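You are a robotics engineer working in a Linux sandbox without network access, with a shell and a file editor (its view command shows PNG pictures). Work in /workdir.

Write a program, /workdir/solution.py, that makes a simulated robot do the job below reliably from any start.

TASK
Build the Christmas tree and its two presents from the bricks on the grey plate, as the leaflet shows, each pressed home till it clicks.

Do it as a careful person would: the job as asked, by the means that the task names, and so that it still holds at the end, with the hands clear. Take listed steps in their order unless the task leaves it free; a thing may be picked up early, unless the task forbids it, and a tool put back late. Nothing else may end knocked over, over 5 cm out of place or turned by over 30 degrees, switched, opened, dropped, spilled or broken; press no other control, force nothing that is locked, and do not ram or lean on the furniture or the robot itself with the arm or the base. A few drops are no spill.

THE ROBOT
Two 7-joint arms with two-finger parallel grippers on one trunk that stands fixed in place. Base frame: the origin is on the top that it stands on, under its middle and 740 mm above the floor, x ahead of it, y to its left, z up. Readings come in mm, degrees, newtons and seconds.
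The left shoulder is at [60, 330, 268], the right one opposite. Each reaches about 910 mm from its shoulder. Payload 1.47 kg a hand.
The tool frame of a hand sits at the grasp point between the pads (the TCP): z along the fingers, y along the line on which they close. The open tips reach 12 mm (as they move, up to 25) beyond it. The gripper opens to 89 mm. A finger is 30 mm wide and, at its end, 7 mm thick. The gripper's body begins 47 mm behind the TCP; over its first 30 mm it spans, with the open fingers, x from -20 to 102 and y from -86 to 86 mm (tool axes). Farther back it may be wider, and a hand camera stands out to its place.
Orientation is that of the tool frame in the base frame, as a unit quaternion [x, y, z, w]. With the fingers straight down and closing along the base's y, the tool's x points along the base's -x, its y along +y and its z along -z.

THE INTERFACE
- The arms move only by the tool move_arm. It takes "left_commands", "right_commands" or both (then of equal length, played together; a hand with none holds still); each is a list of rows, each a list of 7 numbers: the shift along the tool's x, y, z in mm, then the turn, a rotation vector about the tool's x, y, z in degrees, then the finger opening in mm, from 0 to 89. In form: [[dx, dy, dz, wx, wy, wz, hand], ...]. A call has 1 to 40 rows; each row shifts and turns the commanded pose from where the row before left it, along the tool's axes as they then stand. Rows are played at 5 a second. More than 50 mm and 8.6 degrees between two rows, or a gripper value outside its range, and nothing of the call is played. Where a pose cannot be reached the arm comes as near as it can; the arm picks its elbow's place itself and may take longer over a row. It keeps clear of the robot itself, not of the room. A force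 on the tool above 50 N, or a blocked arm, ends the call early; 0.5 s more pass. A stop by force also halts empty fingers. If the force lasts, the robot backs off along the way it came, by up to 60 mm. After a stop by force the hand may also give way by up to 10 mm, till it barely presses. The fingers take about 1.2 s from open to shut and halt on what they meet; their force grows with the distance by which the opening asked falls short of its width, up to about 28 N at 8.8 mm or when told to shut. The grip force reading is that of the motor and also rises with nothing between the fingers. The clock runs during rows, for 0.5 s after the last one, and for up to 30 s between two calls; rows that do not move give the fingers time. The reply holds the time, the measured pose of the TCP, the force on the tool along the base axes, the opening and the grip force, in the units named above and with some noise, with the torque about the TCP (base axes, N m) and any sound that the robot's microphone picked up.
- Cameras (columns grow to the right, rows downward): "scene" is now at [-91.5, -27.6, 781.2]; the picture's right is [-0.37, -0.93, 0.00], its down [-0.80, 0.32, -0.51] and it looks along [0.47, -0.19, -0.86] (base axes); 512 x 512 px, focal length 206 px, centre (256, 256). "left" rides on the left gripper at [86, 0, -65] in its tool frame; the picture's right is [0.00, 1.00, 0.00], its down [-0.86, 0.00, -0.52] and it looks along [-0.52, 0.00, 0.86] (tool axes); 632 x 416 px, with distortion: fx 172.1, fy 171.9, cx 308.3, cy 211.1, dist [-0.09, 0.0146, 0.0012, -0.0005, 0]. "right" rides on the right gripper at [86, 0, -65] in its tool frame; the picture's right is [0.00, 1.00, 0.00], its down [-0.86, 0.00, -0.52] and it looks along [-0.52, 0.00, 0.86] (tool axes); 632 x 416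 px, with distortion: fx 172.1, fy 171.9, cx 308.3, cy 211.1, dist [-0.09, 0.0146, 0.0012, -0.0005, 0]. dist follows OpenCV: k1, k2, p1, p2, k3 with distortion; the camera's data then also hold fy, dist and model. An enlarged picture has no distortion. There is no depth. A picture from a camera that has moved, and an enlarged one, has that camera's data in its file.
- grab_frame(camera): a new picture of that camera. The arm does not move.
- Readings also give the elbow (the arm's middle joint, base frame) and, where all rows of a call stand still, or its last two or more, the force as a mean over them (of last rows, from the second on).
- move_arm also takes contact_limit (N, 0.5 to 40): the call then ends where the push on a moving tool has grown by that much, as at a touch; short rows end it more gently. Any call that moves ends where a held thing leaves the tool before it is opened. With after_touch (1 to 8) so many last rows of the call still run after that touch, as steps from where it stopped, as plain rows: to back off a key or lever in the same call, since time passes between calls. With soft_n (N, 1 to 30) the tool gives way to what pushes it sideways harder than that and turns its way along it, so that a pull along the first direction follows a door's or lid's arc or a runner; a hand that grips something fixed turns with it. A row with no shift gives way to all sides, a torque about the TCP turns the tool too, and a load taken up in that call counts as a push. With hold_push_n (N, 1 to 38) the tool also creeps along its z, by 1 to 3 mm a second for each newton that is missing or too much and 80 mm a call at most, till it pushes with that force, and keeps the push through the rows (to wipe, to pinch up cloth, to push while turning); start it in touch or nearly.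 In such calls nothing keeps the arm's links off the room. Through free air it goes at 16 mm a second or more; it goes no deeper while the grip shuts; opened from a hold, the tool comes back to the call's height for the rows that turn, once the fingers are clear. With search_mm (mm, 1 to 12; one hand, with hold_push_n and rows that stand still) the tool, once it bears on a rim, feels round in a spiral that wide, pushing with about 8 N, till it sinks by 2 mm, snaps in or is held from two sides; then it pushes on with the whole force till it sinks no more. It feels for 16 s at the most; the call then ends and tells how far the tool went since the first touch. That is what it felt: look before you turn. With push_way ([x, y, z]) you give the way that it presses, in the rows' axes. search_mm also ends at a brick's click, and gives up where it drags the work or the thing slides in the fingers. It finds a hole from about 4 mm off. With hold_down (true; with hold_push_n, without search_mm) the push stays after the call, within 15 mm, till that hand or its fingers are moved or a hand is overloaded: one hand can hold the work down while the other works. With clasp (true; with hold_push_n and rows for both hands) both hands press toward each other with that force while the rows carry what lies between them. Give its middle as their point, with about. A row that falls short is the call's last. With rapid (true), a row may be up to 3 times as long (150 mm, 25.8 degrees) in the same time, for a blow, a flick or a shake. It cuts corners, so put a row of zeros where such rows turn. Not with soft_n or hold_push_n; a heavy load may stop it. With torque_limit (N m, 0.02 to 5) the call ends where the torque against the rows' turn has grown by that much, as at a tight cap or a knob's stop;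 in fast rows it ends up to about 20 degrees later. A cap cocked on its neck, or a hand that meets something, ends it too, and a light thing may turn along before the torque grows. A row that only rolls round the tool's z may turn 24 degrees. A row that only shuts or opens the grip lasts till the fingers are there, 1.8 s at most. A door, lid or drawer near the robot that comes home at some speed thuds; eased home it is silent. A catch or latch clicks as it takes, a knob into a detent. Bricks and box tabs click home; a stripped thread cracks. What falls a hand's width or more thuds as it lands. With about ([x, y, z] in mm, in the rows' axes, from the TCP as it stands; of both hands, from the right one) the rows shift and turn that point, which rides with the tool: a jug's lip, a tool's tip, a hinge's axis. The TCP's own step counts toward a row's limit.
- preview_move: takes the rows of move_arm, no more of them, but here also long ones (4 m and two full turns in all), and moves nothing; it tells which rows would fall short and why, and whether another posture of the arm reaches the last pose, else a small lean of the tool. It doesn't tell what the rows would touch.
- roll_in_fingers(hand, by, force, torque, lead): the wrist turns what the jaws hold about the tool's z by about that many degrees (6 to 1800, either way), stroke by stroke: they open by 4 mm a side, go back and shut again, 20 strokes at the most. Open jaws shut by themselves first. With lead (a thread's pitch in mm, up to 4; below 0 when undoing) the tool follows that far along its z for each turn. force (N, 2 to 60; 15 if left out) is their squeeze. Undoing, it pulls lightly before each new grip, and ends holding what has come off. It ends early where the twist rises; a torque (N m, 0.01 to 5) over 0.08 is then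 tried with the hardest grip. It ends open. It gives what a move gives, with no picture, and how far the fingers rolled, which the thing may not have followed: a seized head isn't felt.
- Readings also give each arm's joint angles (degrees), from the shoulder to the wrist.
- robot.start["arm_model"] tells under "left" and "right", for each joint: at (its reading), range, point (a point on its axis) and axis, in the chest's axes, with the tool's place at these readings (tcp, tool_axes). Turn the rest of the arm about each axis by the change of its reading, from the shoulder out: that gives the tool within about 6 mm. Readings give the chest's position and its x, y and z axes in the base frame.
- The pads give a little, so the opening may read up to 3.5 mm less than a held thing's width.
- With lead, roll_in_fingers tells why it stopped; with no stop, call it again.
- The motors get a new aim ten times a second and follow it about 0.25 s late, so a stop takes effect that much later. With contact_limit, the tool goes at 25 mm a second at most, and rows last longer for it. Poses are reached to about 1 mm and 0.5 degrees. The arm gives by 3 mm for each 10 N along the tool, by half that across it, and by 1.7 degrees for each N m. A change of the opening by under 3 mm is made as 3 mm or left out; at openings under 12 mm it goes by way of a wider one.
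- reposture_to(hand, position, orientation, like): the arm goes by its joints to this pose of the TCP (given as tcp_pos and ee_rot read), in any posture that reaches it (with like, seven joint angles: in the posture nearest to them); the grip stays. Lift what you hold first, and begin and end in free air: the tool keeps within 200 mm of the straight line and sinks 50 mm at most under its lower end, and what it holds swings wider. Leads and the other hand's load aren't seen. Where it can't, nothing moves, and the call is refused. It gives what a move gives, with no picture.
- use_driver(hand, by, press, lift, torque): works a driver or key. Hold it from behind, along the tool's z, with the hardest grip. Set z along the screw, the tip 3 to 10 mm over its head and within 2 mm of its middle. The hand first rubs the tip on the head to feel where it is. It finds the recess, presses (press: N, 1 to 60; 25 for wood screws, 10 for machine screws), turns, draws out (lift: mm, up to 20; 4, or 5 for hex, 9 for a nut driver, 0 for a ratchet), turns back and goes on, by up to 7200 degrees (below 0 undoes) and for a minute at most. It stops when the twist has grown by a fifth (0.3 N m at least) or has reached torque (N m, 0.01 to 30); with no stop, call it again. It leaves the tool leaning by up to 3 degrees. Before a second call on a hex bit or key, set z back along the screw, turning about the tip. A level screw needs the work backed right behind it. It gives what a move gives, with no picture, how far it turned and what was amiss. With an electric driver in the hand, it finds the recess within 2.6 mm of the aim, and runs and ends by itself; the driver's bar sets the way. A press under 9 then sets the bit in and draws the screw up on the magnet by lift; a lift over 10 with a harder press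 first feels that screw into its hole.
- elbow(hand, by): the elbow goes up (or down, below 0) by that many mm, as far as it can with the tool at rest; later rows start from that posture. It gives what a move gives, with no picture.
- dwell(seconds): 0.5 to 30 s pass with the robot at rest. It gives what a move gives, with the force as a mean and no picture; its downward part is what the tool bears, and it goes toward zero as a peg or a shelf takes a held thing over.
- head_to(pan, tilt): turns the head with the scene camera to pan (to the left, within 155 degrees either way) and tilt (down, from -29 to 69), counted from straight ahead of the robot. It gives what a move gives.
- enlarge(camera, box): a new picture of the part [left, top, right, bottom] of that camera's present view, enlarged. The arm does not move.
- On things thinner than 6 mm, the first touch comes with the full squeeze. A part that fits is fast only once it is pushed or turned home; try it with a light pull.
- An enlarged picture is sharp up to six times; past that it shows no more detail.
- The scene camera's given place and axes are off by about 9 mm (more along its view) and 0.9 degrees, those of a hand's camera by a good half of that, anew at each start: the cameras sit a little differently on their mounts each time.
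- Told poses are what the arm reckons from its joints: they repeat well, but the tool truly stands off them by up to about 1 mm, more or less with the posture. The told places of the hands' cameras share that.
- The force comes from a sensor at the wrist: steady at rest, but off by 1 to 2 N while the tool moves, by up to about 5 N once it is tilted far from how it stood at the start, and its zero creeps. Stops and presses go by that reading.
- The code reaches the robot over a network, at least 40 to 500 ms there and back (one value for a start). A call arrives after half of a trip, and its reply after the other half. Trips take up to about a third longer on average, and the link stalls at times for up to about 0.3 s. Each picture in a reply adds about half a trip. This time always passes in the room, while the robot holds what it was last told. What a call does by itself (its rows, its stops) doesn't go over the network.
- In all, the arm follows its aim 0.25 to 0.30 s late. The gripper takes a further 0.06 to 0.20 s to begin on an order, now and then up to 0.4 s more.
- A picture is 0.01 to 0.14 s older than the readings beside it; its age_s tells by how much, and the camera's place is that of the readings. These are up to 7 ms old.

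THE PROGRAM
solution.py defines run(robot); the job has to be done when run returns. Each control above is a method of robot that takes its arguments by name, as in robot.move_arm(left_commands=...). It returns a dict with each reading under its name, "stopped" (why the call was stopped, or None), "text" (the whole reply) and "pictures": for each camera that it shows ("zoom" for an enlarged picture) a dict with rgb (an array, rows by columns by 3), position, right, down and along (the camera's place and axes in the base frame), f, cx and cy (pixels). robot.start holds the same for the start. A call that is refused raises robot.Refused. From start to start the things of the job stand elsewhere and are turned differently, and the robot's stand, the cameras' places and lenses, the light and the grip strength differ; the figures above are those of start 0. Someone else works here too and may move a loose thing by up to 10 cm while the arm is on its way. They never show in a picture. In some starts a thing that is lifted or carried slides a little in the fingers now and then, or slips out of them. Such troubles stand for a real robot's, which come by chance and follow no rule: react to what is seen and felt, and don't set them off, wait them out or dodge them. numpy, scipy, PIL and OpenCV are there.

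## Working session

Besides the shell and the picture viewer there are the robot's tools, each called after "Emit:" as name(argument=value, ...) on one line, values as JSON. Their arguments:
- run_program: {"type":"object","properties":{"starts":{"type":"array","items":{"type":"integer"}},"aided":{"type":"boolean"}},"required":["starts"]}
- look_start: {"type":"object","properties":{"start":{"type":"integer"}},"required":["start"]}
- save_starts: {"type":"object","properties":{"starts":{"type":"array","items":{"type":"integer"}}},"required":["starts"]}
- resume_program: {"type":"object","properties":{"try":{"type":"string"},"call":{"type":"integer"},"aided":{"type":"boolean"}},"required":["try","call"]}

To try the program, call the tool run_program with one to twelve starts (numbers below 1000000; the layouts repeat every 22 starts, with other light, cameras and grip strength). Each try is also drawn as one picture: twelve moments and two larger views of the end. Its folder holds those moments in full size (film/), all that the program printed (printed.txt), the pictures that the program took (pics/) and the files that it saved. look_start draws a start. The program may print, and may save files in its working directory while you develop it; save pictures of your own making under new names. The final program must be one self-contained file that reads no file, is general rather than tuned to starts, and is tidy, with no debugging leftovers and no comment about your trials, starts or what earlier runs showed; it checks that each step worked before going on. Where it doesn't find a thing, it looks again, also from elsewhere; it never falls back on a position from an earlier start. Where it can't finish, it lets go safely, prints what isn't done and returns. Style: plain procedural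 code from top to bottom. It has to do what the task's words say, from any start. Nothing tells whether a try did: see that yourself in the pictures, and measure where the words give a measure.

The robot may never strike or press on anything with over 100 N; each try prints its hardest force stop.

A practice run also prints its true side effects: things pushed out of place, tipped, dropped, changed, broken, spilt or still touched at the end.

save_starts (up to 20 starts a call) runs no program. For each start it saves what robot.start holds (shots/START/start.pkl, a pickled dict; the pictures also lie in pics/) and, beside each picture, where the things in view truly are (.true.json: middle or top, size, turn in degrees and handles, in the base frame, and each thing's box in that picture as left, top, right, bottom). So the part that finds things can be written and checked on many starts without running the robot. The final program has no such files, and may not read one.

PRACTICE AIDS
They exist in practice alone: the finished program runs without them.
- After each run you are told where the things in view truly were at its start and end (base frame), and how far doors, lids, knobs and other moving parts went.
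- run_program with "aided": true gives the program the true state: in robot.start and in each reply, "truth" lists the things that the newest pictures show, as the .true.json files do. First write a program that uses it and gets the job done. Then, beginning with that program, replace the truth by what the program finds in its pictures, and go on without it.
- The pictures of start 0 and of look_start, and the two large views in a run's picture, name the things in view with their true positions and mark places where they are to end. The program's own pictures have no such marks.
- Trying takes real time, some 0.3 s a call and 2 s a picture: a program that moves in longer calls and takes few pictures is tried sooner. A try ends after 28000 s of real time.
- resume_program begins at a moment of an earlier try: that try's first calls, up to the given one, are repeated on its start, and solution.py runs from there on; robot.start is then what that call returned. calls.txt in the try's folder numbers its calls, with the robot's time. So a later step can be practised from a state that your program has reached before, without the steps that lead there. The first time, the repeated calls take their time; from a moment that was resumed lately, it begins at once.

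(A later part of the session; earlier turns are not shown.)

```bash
    """Search for the plate, with what is built on it, within this radius of a pose and at these turns from it."""
    shape = build_shape()
    maps = evidence(view, 1.8 * pixels_per_mm(view, T))
    mask = np.max([colour_mask(view, colour) for colour in {"grey"} | {step[0] for step in world.built}], axis=0)
    found = search(view, shape, [T @ turn(z=angle) for angle in angles], grid(radius, radius, 2.7), maps, mask)
    return best_fit(view, shape, found, (8, 8, 10, 2, 2, 4), 3.5, others)


def find_plate(hand, view):
    """Look closely at each grey patch of this view until one of them is the plate."""
    for blob in blobs(view, "grey", explained=False)[:4]:
        T, match = search_build(look(hand, around(blob.place + [0, 0, 50], 120, 110)),
                                shift(*blob.place[:2], BOARD[2]), 50, range(0, 360 if world.built else 180, 3))
        if match > 0.6:
            return T
    raise Trouble("the plate was not found")


def solve_mount(sights, plate):
    """The camera's correction and the plate's pose that best explain several sights of the plate.

    A sight is the camera's told pose and the plate's pose as seen from it.
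    """
    marks = rectangle(60, 44, 8)

    def misses(v):
        correction, T = untwist(v[:6]), plate @ untwist(v[6:])
        lying = np.arctan((apply(T, marks)[:, 2] - 8 - BOARD[2]) / 3) * 3  # the plate most likely lies on the board
        seen = [apply(inverse(told @ correction) @ T, marks) - apply(pose, marks) for told, pose in sights]
        return np.r_[v[:3] / 12, v[3:6] / 1.2, lying, np.ravel(seen) / 0.5]

    v = least_squares(misses, np.zeros(12)).x
    return untwist(v[:6]), plate @ untwist(v[6:])


def calibrate(hand):
    """Work out how a hand's camera sits on its mount from views of the plate from several sides."""
    top = apply(world.plate, build_shape().corners)[:, 2].max()
    tools = np.array([shift(*world.plate[:2, 3], top) @ turn(z=angle) @ FINGERS_DOWN @ turn(y=pitch) @ shift(z=-back)
                      for back in (120, 200) for pitch in (15, 0, 30, 45) for angle in range(0, 360, 15)])
    joints, fine = reachable(hand, tools, hand_spheres(89), 25)
    sights, left_to_try = [], list(np.flatnonzero(fine))
    while left_to_try and len(sights) < 4:
        goal = min(left_to_try, key=lambda i: 10 * (i // 24) + abs(joints[i, 6] - (100, 0, -100, 50)[len(sights)]))
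        left_to_try.remove(goal)
        travel(hand, joints[goal])
        view = look(hand, apply(world.plate, build_shape().corners * [1.25, 1.3, 1]))
        T, match = search_build(view, world.plate, 22, (-4, -2, 0, 2, 4))
        if match > 0.6:
            sights.append((view.told, inverse(view.pose) @ T))
            world.correction[hand], world.plate = solve_mount(sights, T)
        elif len(left_to_try) < fine.sum() - 6:
            break
    if len(sights) < 3:
        raise Trouble(f"the {hand} camera did not get enough views of the plate")
    world.calibrated.add(hand)


def overlook(along, across):
    """Take the nearer hand high over this place on the board, with its camera facing the leaflet."""
    over = world.board @ shift(along, across, 300) @ turn(z=-90) @ FINGERS_DOWN
    for hand in sorted(HANDS, key=lambda h: (h not in world.calibrated, np.linalg.norm(SHOULDERS[h] - over[:3, 3]))):
        park(other(hand))
        joints, fine = reachable(hand, over, hand_spheres(89), 20)
        if fine[0]:
            set_gap(hand, 89)
            travel(hand, joints[0])
            return hand
    return None


def survey():
    """Find everything afresh from above, from more places as long as something is missing."""
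    world.loose, plate_found = [], False
    for along, across in ((0, -50), (-180, -50), (180, -50), (0, -150), (-90, 30), (90, 30), (0, -50)):
        try:
            hand = overlook(along, across)
            if hand is None:
                continue
            view = look(hand, apply(world.board, rectangle(380, 200, 0)))
            world.board = find_again(view, "board", world.board, "mat")
            world.leaflet = find_again(look(hand, apply(world.leaflet, CARD * 1.15)), "leaflet", world.leaflet, "card")
            if not plate_found:
                world.plate, plate_found = find_plate(hand, view), True
            if hand not in world.calibrated:
                calibrate(hand)
                return survey()
        except Trouble as trouble:
            print(f"While looking around: {trouble}.")
            continue
        for end in (-1, 1):
            view = look(hand, apply(world.board @ shift(end * 250), rectangle(300, 260, 10)))
            for colour in BRICK_COLOURS:
                for blob in blobs(view, colour):
                    if any(np.linalg.norm(blob.place - still.place) < 20 for still in blobs(view, colour)):
                        update_bricks(look(hand, around(blob.place, 70)))
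        if not missing_bricks():
            return
    if not plate_found:
        raise Trouble("the plate was not found")


E
python3 - <<'E'
s=open('/workdir/src/50_bricks.py').read()
s=s.replace('''def blobs(view, colour):
    """Patches of this colour near the board that no known thing explains, as masks and places. Largest first."""''','''def blobs(view, colour):
    """Patches of this colour near the board that no known brick explains, as masks and places. Largest first."""''')
s=s.replace('''        if kind != "plate":
            explained''','''        if kind != "plate" and colour != "grey":
            explained''')
open('/workdir/src/50_bricks.py','w').write(s)
s=open('/workdir/src/55_survey.py').read()
s=s.replace(', explained=False','')
open('/workdir/src/55_survey.py','w').write(s)
s=open('/workdir/src/20_arm.py').read()
s=s.replace('''def carried_spheres(hand):''','''def reachable(hand, tools, spheres, margin, without=None):
    """A posture for each pose of the tool, and whether the arm can take it with this much room round the hand."""
    tools = np.reshape(tools, (-1, 4, 4))
    joints, fine = np.zeros((len(tools), 7)), hand_room(tools, spheres, obstacles(without)) > margin
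    if fine.any():
        q, reached = postures(hand, tools[fine])
        joints[fine] = q
        fine[fine] = reached & (np.minimum(q - LOWEST, HIGHEST - q).min(1) > 3) & (arm_room(hand, q) > 10)
    return joints, fine


def carried_spheres(hand):''')
s=s.replace('''    other = HANDS[hand == "left"]
    theirs, their_radii = arm_spheres(other, joint_angles(other))
    theirs = np.r_[theirs[0], apply(tool_pose(other), [(0, 0, -110), (30, 0, -40)])]
''','''    theirs, their_radii = arm_spheres(other(hand), PARKED if planning else joint_angles(other(hand)))
    theirs = np.r_[theirs[0], apply(forward(other(hand), PARKED if planning else joint_angles(other(hand)))[0][0], [(0, 0, -110), (30, 0, -40)])]
''')
a=s.index('def arm_room'); b=s.index('def reachable')
s=s[:a]+'''def arm_room(hand, joints, other_joints):
    """The free room between the arm's links and the leaflet, the table's things and the other arm."""
    middles, radii = arm_spheres(hand, joints)
    solids = [solid(box(-2000, 2000, -2000, 2000, -500, 40)), HEAD_POLE]
    solids += [moved(world.leaflet, solid(part)) for part in LEAFLET_PARTS]
    solids += [moved(world.plate @ T, SHAPES[kind].block) for kind, T in build_parts()]
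    room = depth_outside(middles, np.concatenate(solids)) - radii
    room[:, :2] += 25  # the shoulder only turns on the spot and needs less margin
    theirs, their_radii = arm_spheres(other(hand), other_joints)
    theirs = np.r_[theirs[0], apply(forward(other(hand), other_joints)[0][0], [(0, 0, -110), (30, 0, -40)])]
    between = np.linalg.norm(middles[:, :, None] - theirs, axis=3) - radii[:, None] - np.r_[their_radii, 70, 90]
    return np.minimum(room.min(1), between.min((1, 2)) - 25)


'''+s[b:]
s=s.replace("arm_room(hand, q) > 10","arm_room(hand, q, PARKED) > 10").replace("""        room = np.minimum(hand_room(forward(hand, q)[0], spheres, solids), arm_room(hand, q) - 10)
""","""        room = np.minimum(hand_room(forward(hand, q)[0], spheres, solids),
                          arm_room(hand, q, joint_angles(other(hand))) - 10)
""")
s=s.replace('''def forward(hand, joints):''','''def other(hand):
    return HANDS[hand == "left"]


def forward(hand, joints):''')
open('/workdir/src/20_arm.py','w').write(s)
s=open('/workdir/src/30_move.py').read()
s=s.replace('''def set_gap(hand, gap):
    world.gap[hand] = gap
    play(hand, [np.zeros(6)])
''','''def set_gap(hand, gap):
    if gap != world.gap[hand]:
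        world.gap[hand] = gap
        play(hand, [np.zeros(6)])
''')
s+='''def park(hand):
    if np.abs(joint_angles(hand) - PARKED).max() > 15:
        travel(hand, PARKED)


'''
open('/workdir/src/30_move.py','w').write(s)
E
cat > src/60_plan.py <<'E'
# ---------------------------------------------------------------- planning how to hold a brick

PAD = np.array(list(itertools.product(np.arange(-15, 16, 3), [0], np.arange(-25.5, 0, 3))), float)
LOOK_BACK = 60  # the hand looks at a brick from this far before it takes it


def closing_frames(brick):
    """Frames in a brick's middle whose y is a line on which the fingers can close, and whose z points up."""
    x, y, z = brick.pose[:3, :3].T
    upright = tilt(brick.pose) < 45
    axes = [y] if brick.kind == "slope" else [y, x]
    if abs(z[2]) < 0.7:
        axes = [np.cross(z, UP)] if brick.kind == "round" else axes + [z]
    for axis in axes:
        for side in (1, -1) * int(abs(axis[2]) < 0.7):
            across = side * axis / np.linalg.norm(axis)
            along = np.cross(across, z if upright else UP)
            frame = shift(*middle(brick.pose))
            frame[:3, :3] = np.c_[along, across, np.cross(along, across)]
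            frame[:3, ::2] /= np.linalg.norm(along)
            yield frame


def grasps(brick, plain):
    """Ways to grasp a brick, best first. Plain ones stand square and nearly straight on it."""
    options = []
    for frame in closing_frames(brick):
        corners = apply(inverse(frame) @ brick.pose, SHAPES[brick.kind].corners)
        low, high = corners.min(0), corners.max(0)
        width = high[1] - low[1]
        if width > (40 if plain else 70):
            continue
        pitches, skews = ((0, 12, -12), (0,)) if plain else ((0, 15, -15, 30, -30, 45, -45, 55), (0, 12, -12, 22, -22))
        slides = np.array([0, 3, -3, 6, -6, 10, -10] + [20, -20] * int(high[0] > 25 and not plain))
        for pitch, skew, slide, rise in itertools.product(pitches, skews, slides, (8, 11) if plain else (4, 8, 11)):
            lean = np.radians(pitch)
            height = max(low[2] + rise - 3 * bool(pitch and plain) + 16 * abs(np.sin(lean)), high[2] - 24)
            tips = (frame @ shift(slide + 8 * np.sin(2 * lean), (low[1] + high[1]) / 2, height) @ turn(z=skew)
                    @ FINGERS_DOWN @ turn(y=pitch))
            overlap = 9 * np.sum(depth_outside(apply(inverse(brick.pose) @ tips, PAD), SHAPES[brick.kind].solids[:1]) < 0)
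            span = width + 2 * max(high[0] + abs(slide), 16) * np.sin(np.radians(abs(skew)))
            for play_, cost in ((16, 0), (8, 3)):
                if overlap > 90 and span + play_ <= 89:
                    cost += (abs(pitch) / 4 + abs(skew) + abs(slide) / 3 + abs(rise - 8) + (width > 40) * 4
                             + max(0, 200 - overlap) / 20)
                    options.append(SimpleNamespace(tool=tips @ shift(z=-tip_reach(width)), width=width, cost=cost,
                                                   gap=round(span + play_), turned=turn(z=skew)))
    return sorted(options, key=lambda option: option.cost)


def free_grasps(hand, brick, options):
    """Those of the options that this hand can look at, approach and take, with the postures to look from."""
    free = []
    for gap in {option.gap for option in options}:
        some = [option for option in options if option.gap == gap and not any(
            hand == who and np.abs(twist(inverse(tool) @ option.tool)).max() < 7 for who, tool in world.shunned)]
        if some:
            tools = np.array([option.tool for option in some])
            spheres = np.r_[hand_spheres(gap), hand_spheres(some[0].width)]
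            low, fine = reachable(hand, tools, spheres, 1.5, brick)
            fine &= hand_room(tools @ shift(z=-15), spheres, obstacles(brick)) > 1.5
            high = np.zeros_like(low)
            high[fine], fine[fine] = reachable(hand, tools[fine] @ shift(z=-LOOK_BACK), spheres, 8)
            fine &= np.abs(high - low).max(1) < 40
            free += [(option.cost + np.abs(q - joint_angles(hand)).max() / 100 + max(0, abs(q[6]) - 140) / 10, option, q)
                     for option, q, ok in zip(some, high, fine) if ok]
    return [(option, q) for _, option, q in sorted(free, key=lambda item: item[0])]


def plan_place(hand, step, grip, margin):
    """The pose on the plate for a brick held with this grip, or None if the hand can't press it in there."""
    seats = np.array([seat(step) @ turn(z=angle) for angle in range(0, 360, KINDS[step[1]][2])])
    tools = world.plate @ seats @ inverse(grip)
    across = grip[1, :3]
    if tilt(grip @ FINGERS_DOWN) > 20 or np.abs(across[:2]).max() < 0.95 or abs(across[0]) > 0.5 and step[1] in ("2x4", "2x6"):
        return None
    spheres = np.r_[hand_spheres(32), hand_spheres(40)]
    joints, fine = reachable(hand, tools, spheres, margin)
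    top = max(build_shape().corners[:, 2].max() + 12 - seats[0, 2, 3], 20)
    for up in (top / 3, 2 * top / 3, top):
        fine &= reachable(hand, shift(z=up) @ tools, spheres, margin)[1]
    if not fine.any():
        return None
    room = hand_room(tools, spheres[spheres[:, 3] > 0], obstacles())
    cost = np.maximum(np.abs(joints[:, 6]), 130) + abs(joints[:, 6] - joint_angles(hand)[6]) / 10 - 5 * np.minimum(room, 12)
    return seats[np.argmin(np.where(fine, cost, np.inf))]


def disorder(kind, T):
    """How many quarter turns in the hand a brick that lies like this is from standing upright."""
    up = T[2, :3]
    if up[2] > 0.7:
        return 0
    if up[2] < -0.7:
        return 3
    return 2 if abs(up[1]) > 0.7 and kind in ("2x6", "slope") else 1


def plan_put_down(hand, kind, grip, near, limit):
    """A free place near this one to put a held brick down, lying with less disorder than the limit."""
    lies = [np.eye(4), turn(y=-90), turn(y=90), turn(x=90), turn(x=-90)]
    if kind == "slope":
        del lies[2]
    spheres = np.r_[hand_spheres(32), hand_spheres(46), hand_spheres(80)[:26:5]]
    spots = apply(world.board, grid(BOARD[0] - 50, BOARD[1] - 45, 22) + BOARD[2] * UP)
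    room = depth_outside(spots + 4 * UP, np.concatenate([moved(T, SHAPES[part].block) for part, T in known_parts()]))
    room -= np.linalg.norm(SHAPES[kind].half)
    cost = (np.linalg.norm(spots - near, axis=1) / 4 + np.linalg.norm(spots - world.plate[:3, 3], axis=1)
            - 4 * np.minimum(room, 35))
    spots = spots[np.argsort(np.where(room > 8, cost, np.inf))[:min(30, np.sum(room > 8))]]
    for lie in sorted(lies, key=lambda lie: disorder(kind, lie)):
        rest = set_down(kind, lie @ shift(z=-HEIGHT / 2), 0)
        tool = rest @ inverse(grip)
        if (disorder(kind, lie) >= limit or tilt(tool @ FINGERS_DOWN) > 62
                or (apply(tool, spheres[:, :3])[:, 2] - spheres[:, 3]).min() < 1):
            continue
        poses = np.array([shift(*spot) @ turn(z=angle) @ rest for spot in spots for angle in range(0, 360, 30)])
        if len(poses):
            tools = poses @ inverse(grip)
            joints, fine = reachable(hand, tools, spheres, 0.9)
            fine &= reachable(hand, shift(z=45) @ tools, spheres, 8)[1]
            fine &= reachable(hand, tools @ shift(z=-LOOK_BACK), spheres, 8)[1]
            cost = np.arange(len(poses)) // 12 + np.abs(joints - joint_angles(hand)).max(1) / 20 + np.abs(joints[:, 6]) / 40
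            if fine.any():
                return poses[np.argmin(np.where(fine, cost, np.inf))]
    return None


def plan_pick(bricks, step):
    """The hand, brick, grasp and posture to look from: straight for the step if possible, else to put it down anew."""
    hands = sorted(HANDS, key=lambda hand: np.linalg.norm(SHOULDERS[hand] - world.plate[:3, 3]))
    for direct, hand, brick in itertools.product((True, False), hands, bricks):
        if direct and (step is None or tilt(brick.pose) > 45):
            continue
        limit = max(1, disorder(brick.kind, brick.pose))
        for option, joints in free_grasps(hand, brick, grasps(brick, direct))[:60 if direct else 400]:
            grip = inverse(option.tool) @ brick.pose @ option.turned
            if (plan_place(hand, step, grip, 2.5) if direct else
                    plan_put_down(hand, brick.kind, grip, middle(brick.pose), limit)) is not None:
                return SimpleNamespace(hand=hand, brick=brick, grasp=option, joints=joints, grip=grip, limit=limit)
    return None


E
cat > src/70_act.py <<'E'
# ---------------------------------------------------------------- picking, putting down and pressing in

def look_at_held(hand, also=np.zeros((0, 3))):
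    """A view of the held brick and of these points. The grip is measured in it."""
    held = world.held[hand]
    shape = SHAPES[held.kind]
    view = look(hand, np.r_[apply(tool_pose(hand) @ held.grip, shape.corners * 1.3 - 3 * UP), also])
    freedom = (3, 3, 3, 4, 4, 4)
    T, match = fit_edges(view, shape, view.tool @ held.grip, freedom, 2.5)
    if match < 0.72:
        pivot = view.tool @ shift(z=18)
        poses = [pivot @ turn(y=angle) @ shift(z=-18) @ held.grip for angle in range(-60, 61, 6)]
        offsets = grid(20, 16, 2)[:, [0, 2, 1]] @ view.tool[:3, :3].T
        maps = evidence(view, 1.4 * pixels_per_mm(view, T))
        found = search(view, shape, poses, offsets, maps, colour_mask(view, held.colour) | colour_mask(view, "glare"))
        T, match = max((T, match), best_fit(view, shape, found, freedom, 2.5), key=lambda fit: fit[1])
    if match < 0.5:
        raise Trouble("the brick is not seen between the fingers")
    held.grip = inverse(view.tool) @ T
    return view


def pick(plan):
    """Look at the brick from close by, take it and lift it. Returns whether it lay as planned."""
    hand, grasp = plan.hand, plan.grasp
    set_gap(hand, grasp.gap)
    if move_straight(hand, grasp.tool @ shift(z=-22)) or move_straight(hand, grasp.tool, contact_limit=6):
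        raise Trouble("the fingers met something beside the brick")
    if np.abs(twist(inverse(grasp.tool) @ tool_pose(hand))).max() > 3:
        raise Trouble("the hand did not get to the brick")
    set_gap(hand, 0)
    if abs(world.state[hand + "_finger_gap"] - grasp.width + 1) > 4:
        raise Trouble("the fingers did not close on the brick")
    world.loose.remove(plan.brick)
    world.held[hand] = SimpleNamespace(colour=plan.brick.colour, kind=plan.brick.kind, grip=plan.grip)
    lift = shift(z=45) @ tool_pose(hand) if tilt(grasp.tool @ FINGERS_DOWN) < 20 else shift(z=20) @ tool_pose(hand) @ shift(z=-40)
    if move_straight(hand, lift, step=15):
        raise Trouble(f"lifting the brick failed: {world.state['stopped']}")
    look_at_held(hand)


def approach(colour, kind, step):
    """Bring a hand to a brick of this colour and kind, and return the plan that holds for how it lies now."""
    seen_from = None
    for _ in range(5):
        bricks = [brick for brick in world.loose if (brick.colour, brick.kind) == (colour, kind)]
        bricks.sort(key=lambda brick: apart(brick.pose, world.plate if seen_from is None else seen_from))
        if not bricks:
            raise Trouble(f"no {colour} {kind} brick is in sight")
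        plan = plan_pick(bricks, step)
        if plan is None:
            raise Trouble(f"no hand can take the {colour} {kind} brick")
        hand, look_from = plan.hand, plan.grasp.tool @ shift(z=-LOOK_BACK)
        if seen_from is not None and np.abs(twist(inverse(look_from) @ tool_pose(hand))).max() < 12:
            return plan
        park(other(hand))
        if hand not in world.calibrated:
            calibrate(hand)
        set_gap(hand, plan.grasp.gap)
        try:
            travel(hand, plan.joints)
        except Trouble:
            world.shunned.append((hand, plan.grasp.tool))
            raise
        update_bricks(look(hand, around(middle(plan.brick.pose), SHAPES[kind].half[0] + 50)))
        seen_from = plan.brick.pose
    raise Trouble(f"the {colour} {kind} brick keeps turning up elsewhere")


def carry(hand, pose):
    """Take the held brick to this pose."""
    joints, reached = postures(hand, pose @ inverse(world.held[hand].grip))
    if not reached[0]:
        raise Trouble("the arm can't carry the brick there")
    travel(hand, joints[0])


def let_go(hand):
    """Open the fingers a little and draw them back."""
    set_gap(hand, min(89, round(world.state[hand + "_finger_gap"]) + 9))
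    world.held[hand] = None
    move_straight(hand, tool_pose(hand) @ shift(z=-35))


def put_down(hand, limit):
    """Set the held brick down on a free part of the board."""
    held = world.held[hand]
    pose = plan_put_down(hand, held.kind, held.grip, tool_pose(hand)[:3, 3], limit)
    if pose is None:
        pose = plan_put_down(hand, held.kind, held.grip, tool_pose(hand)[:3, 3], 3)
    if pose is None:
        raise Trouble("there is no place to put the brick down")
    carry(hand, shift(z=45) @ pose)
    look_at_held(hand)
    if not move_straight(hand, shift(z=8) @ pose @ inverse(held.grip), contact_limit=8):
        move_straight(hand, shift(z=-3) @ pose @ inverse(held.grip), step=1.5, contact_limit=3)
    let_go(hand)
    world.loose.append(SimpleNamespace(colour=held.colour, kind=held.kind, pose=pose))


def sight(hand, target):
    """Measure the held brick and the build in one view. Returns the brick's pose as seen from its target."""
    held, shape = world.held[hand], build_shape()
    beneath = shape.corners[shape.corners[:, 2] > target[2, 3] - 42]
    beneath = np.clip(beneath, target[:3, 3] - 60, target[:3, 3] + [60, 60, 25])
    view = look_at_held(hand, apply(world.plate, beneath))
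    brick = view.tool @ held.grip
    others = np.r_[moved(brick, SHAPES[held.kind].solids), bodies((b.kind, b.pose) for b in world.loose)]
    T, match = fit_edges(view, shape, world.plate, (3, 3, 1, 0.3, 0.3, 2), 2.5, others)
    if match < 0.55:
        raise Trouble("the plate is not where it was")
    world.plate = T
    return inverse(world.plate @ target) @ brick


def locate_build(hand):
    """Make sure where the plate is, in a view of all of it."""
    held, shape = world.held[hand], build_shape()
    view = look(hand, apply(world.plate, shape.corners * [1.3, 1.4, 1]))
    others = moved(view.tool @ held.grip, SHAPES[held.kind].solids) if held else NOTHING
    fit = fit_edges(view, shape, world.plate, (4, 4, 2, 0.5, 0.5, 3), 3, others)
    if fit[1] < 0.78:
        fit = max(fit, search_build(view, world.plate, 40, range(-12, 13, 2), others), key=lambda fit: fit[1])
    if fit[1] < 0.6:
        raise Trouble("the plate is not where it was")
    world.plate = fit[0]


def place(hand, step, target):
    """Line the held brick up over its studs by eye, press it home and let go."""
    held = world.held[hand]
    aside = shift(x=1.8) if held.kind == "slope" else np.eye(4)  # a slope comes down clear of its neighbour
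    top = max(build_shape().corners[:, 2].max() + 12 - target[2, 3], 20)
    carry(hand, world.plate @ target @ shift(z=top) @ aside)
    locate_build(hand)
    sight(hand, target)
    for height, offset in ((top, aside), (7, aside)):
        if move_straight(hand, world.plate @ target @ shift(z=height) @ offset @ inverse(held.grip), contact_limit=6):
            raise Trouble("the brick met something on its way down")
    for _ in range(4):
        off = twist(sight(hand, target))
        if np.abs(off[:2]).max() < 0.45 and abs(off[5]) < 0.6:
            break
        move_straight(hand, world.plate @ target @ shift(z=7) @ inverse(held.grip))
    for attempt in range(3):
        down = tool_pose(hand)[:3, :3].T @ -world.plate[:3, 2]
        play(hand, np.zeros((10, 6)), hold_push_n=28, search_mm=3, push_way=down.tolist())
        clicked = "click" in str(world.state.get("heard"))
        off = twist(sight(hand, target))
        if clicked or np.abs(off).max() < 1:
            world.built.append(step)
            let_go(hand)
            return
        move_straight(hand, world.plate @ target @ shift(z=7) @ inverse(held.grip))
    raise Trouble("the brick did not click home")


E
cat > src/80_run.py <<'E'
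# ---------------------------------------------------------------- the job from start to end

def turn_plate_well():
    """The plate looks the same from both sides. Choose the front from which every brick has the board under it."""
    def support(T):
        return min(30, inside_board(np.array([apply(T, seat(step)[:3, 3]) for step in STEPS])).min())

    world.plate = max((world.plate, world.plate @ turn(z=180)),
                      key=lambda T: support(T) + 0.01 * T[:3, 1] @ world.board[:3, 1])


def build_step(step):
    """Fetch the step's brick, regrasp it until it is held well, and press it in."""
    for _ in range(6):
        plan = approach(step[0], step[1], step)
        pick(plan)
        target = plan_place(plan.hand, step, world.held[plan.hand].grip, 1)
        if target is not None:
            place(plan.hand, step, target)
            return
        put_down(plan.hand, plan.limit)
    raise Trouble("the brick could not be taken squarely")


def back_off():
    """After trouble: raise the hands, and put down what they still hold."""
    for hand in HANDS:
        if world.held[hand] and world.state[hand + "_finger_gap"] < 12:
            world.held[hand] = None
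        if hand_room(tool_pose(hand), carried_spheres(hand), obstacles())[0] < 30:
            if not world.held[hand]:
                set_gap(hand, max(44, min(89, round(world.state[hand + "_finger_gap"]) + 4)))
            move_straight(hand, shift(z=20) @ tool_pose(hand) @ shift(z=-35))
        if world.held[hand]:
            put_down(hand, 3)


def run(robot):
    world.robot, world.state, world.lenses = robot, robot.start, robot.start["pictures"]
    world.mount = {hand: inverse(tool_pose(hand)) @ told_pose(world.lenses[hand]) for hand in HANDS}
    world.correction = {camera: np.eye(4) for camera in (*HANDS, "scene")}
    world.gap, world.held = {hand: 89 for hand in HANDS}, {hand: None for hand in HANDS}
    world.built, world.loose, world.shunned, world.calibrated = [], [], [], set()
    try:
        for hand in HANDS:
            move_straight(hand, shift(z=max(0, 430 - tool_pose(hand)[2, 3])) @ tool_pose(hand))
        find_board_and_leaflet()
        world.plate = world.board
        for hand in HANDS:
            park(hand)
        survey()
        turn_plate_well()
        troubles = 0
        while len(world.built) < len(STEPS) and troubles < 4:
            step = STEPS[len(world.built)]
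            try:
                build_step(step)
            except Trouble as trouble:
                print(f"With the {step[0]} {step[1]} brick: {trouble}.")
                troubles += 1
                back_off()
                survey()
        for hand in HANDS:
            park(hand)
    except Trouble as trouble:
        print(f"Stopping: {trouble}.")
    for colour, kind, *_ in STEPS[len(world.built):]:
        print(f"Not built in: the {colour} {kind} brick.")
E
cat > devlog.py <<'E'


# ---- development only: tracing
import pickle, time, traceback, os, builtins
np.set_printoptions(precision=2, suppress=True, linewidth=200)
LOG = open('log.txt', 'w') if not globals().get('NOLOG') else None
def log(*a):
    builtins.print(f"{world.state.get('t', 0):6.1f} #{world.robot.n}", *a, file=LOG, flush=True)
def print(*a):
    builtins.print(*a); log('PRINT', *a)
class Proxy:
    def __init__(s, r): s.r = r; s.n = 0; s.start = r.start; s.Refused = r.Refused
    def __getattr__(s, k):
        f = getattr(s.r, k)
        def g(**a):
            s.n += 1
            o = f(**a)
            if k == 'enlarge':
                pickle.dump(dict(pic=o['pictures']['zoom'], hand=a['camera'], truth=o.get('truth'), world=snapshot()), open(f'v{s.n:04d}.pkl', 'wb'))
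            elif o.get('stopped') or o.get('heard') or 'hold_push_n' in a:
                log('   ', k, {x: y for x, y in a.items() if 'commands' not in x and x in ('hold_push_n', 'search_mm', 'contact_limit')}, 'stopped:', o.get('stopped'), 'heard:', o.get('heard'), {x: y for x, y in o.items() if 'went' in x or 'search' in x or 'felt' in x}, [o[h + '_ft_force'] for h in HANDS if h + '_commands' in a])
            return o
        return g
def snapshot():
    w = {k: v for k, v in vars(world).items() if k not in ('robot', 'lenses', 'state')}
    w['state'] = {k: v for k, v in world.state.items() if k not in ('pictures', 'arm_model')}
    return w
def P(T): return np.r_[T[:3, 3], heading(T), tilt(T)].round(1)
def trace(name, show):
    f = globals()[name]
    def g(*a, **k):
        t = time.process_time()
        try: r = f(*a, **k)
        except Trouble as e:
            log(name, 'TROUBLE', e); raise
        s = show(r, *a, **k)
        if s is not None: log(name, s, f'({time.process_time() - t:.1f}s)')
        return r
    globals()[name] = g
LAST = []
def _fit(r, view, shape, *a, **k):
    LAST.append(round(r[1], 2))
trace('fit_edges', _fit)
trace('find_board_and_leaflet', lambda r: f'{P(world.board)} {P(world.leaflet)}')
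trace('find_again', lambda r, v, n, T, c: f'{n} {P(r)} {max(LAST[-6:])}')
trace('search_build', lambda r, *a, **k: f'{P(r[0]) if r[1] else None} {r[1]:.2f}')
trace('calibrate', lambda r, h: f'{h} {twist(world.correction[h])} {P(world.plate)}')
trace('identify', lambda r, v, b, l, s: f'{b.colour} {b.place.round()} {b.area:.0f} {l.start} {s} -> ' + (f'{r.kind} {P(r.pose)} {r.match:.2f}' if r.match else 'none'))
trace('survey', lambda r: f'{len(world.loose)} missing {dict(missing_bricks())}')
trace('plan_pick', lambda r, b, s: 'None' if r is None else f'{r.hand} {r.brick.colour} {r.brick.kind} {P(r.brick.pose)} grip {twist(r.grip @ FINGERS_DOWN)} gap {r.grasp.gap} cost {r.grasp.cost:.1f} q {r.joints.round()}')
trace('look_at_held', lambda r, h, *a: f'{twist(world.held[h].grip @ FINGERS_DOWN)} {LAST[-1]} gap {world.state[h + "_finger_gap"]}' if not a else None)
trace('sight', lambda r, h, t: f'off {twist(r)} m {LAST[-2:]} grip {twist(world.held[h].grip @ FINGERS_DOWN)} plate {P(world.plate)}')
trace('locate_build', lambda r, h: f'{P(world.plate)} {LAST[-1]}')
trace('put_down', lambda r, h, l: f'{P(world.loose[-1].pose)}')
trace('build_step', lambda r, s: f'DONE {s[:2]}')
_run = run
def run(robot):
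    _run(Proxy(robot))
E
python3 build.py devlog.py && python3 -c "import solution" && rm log.txt
```

```text
(no output)
```

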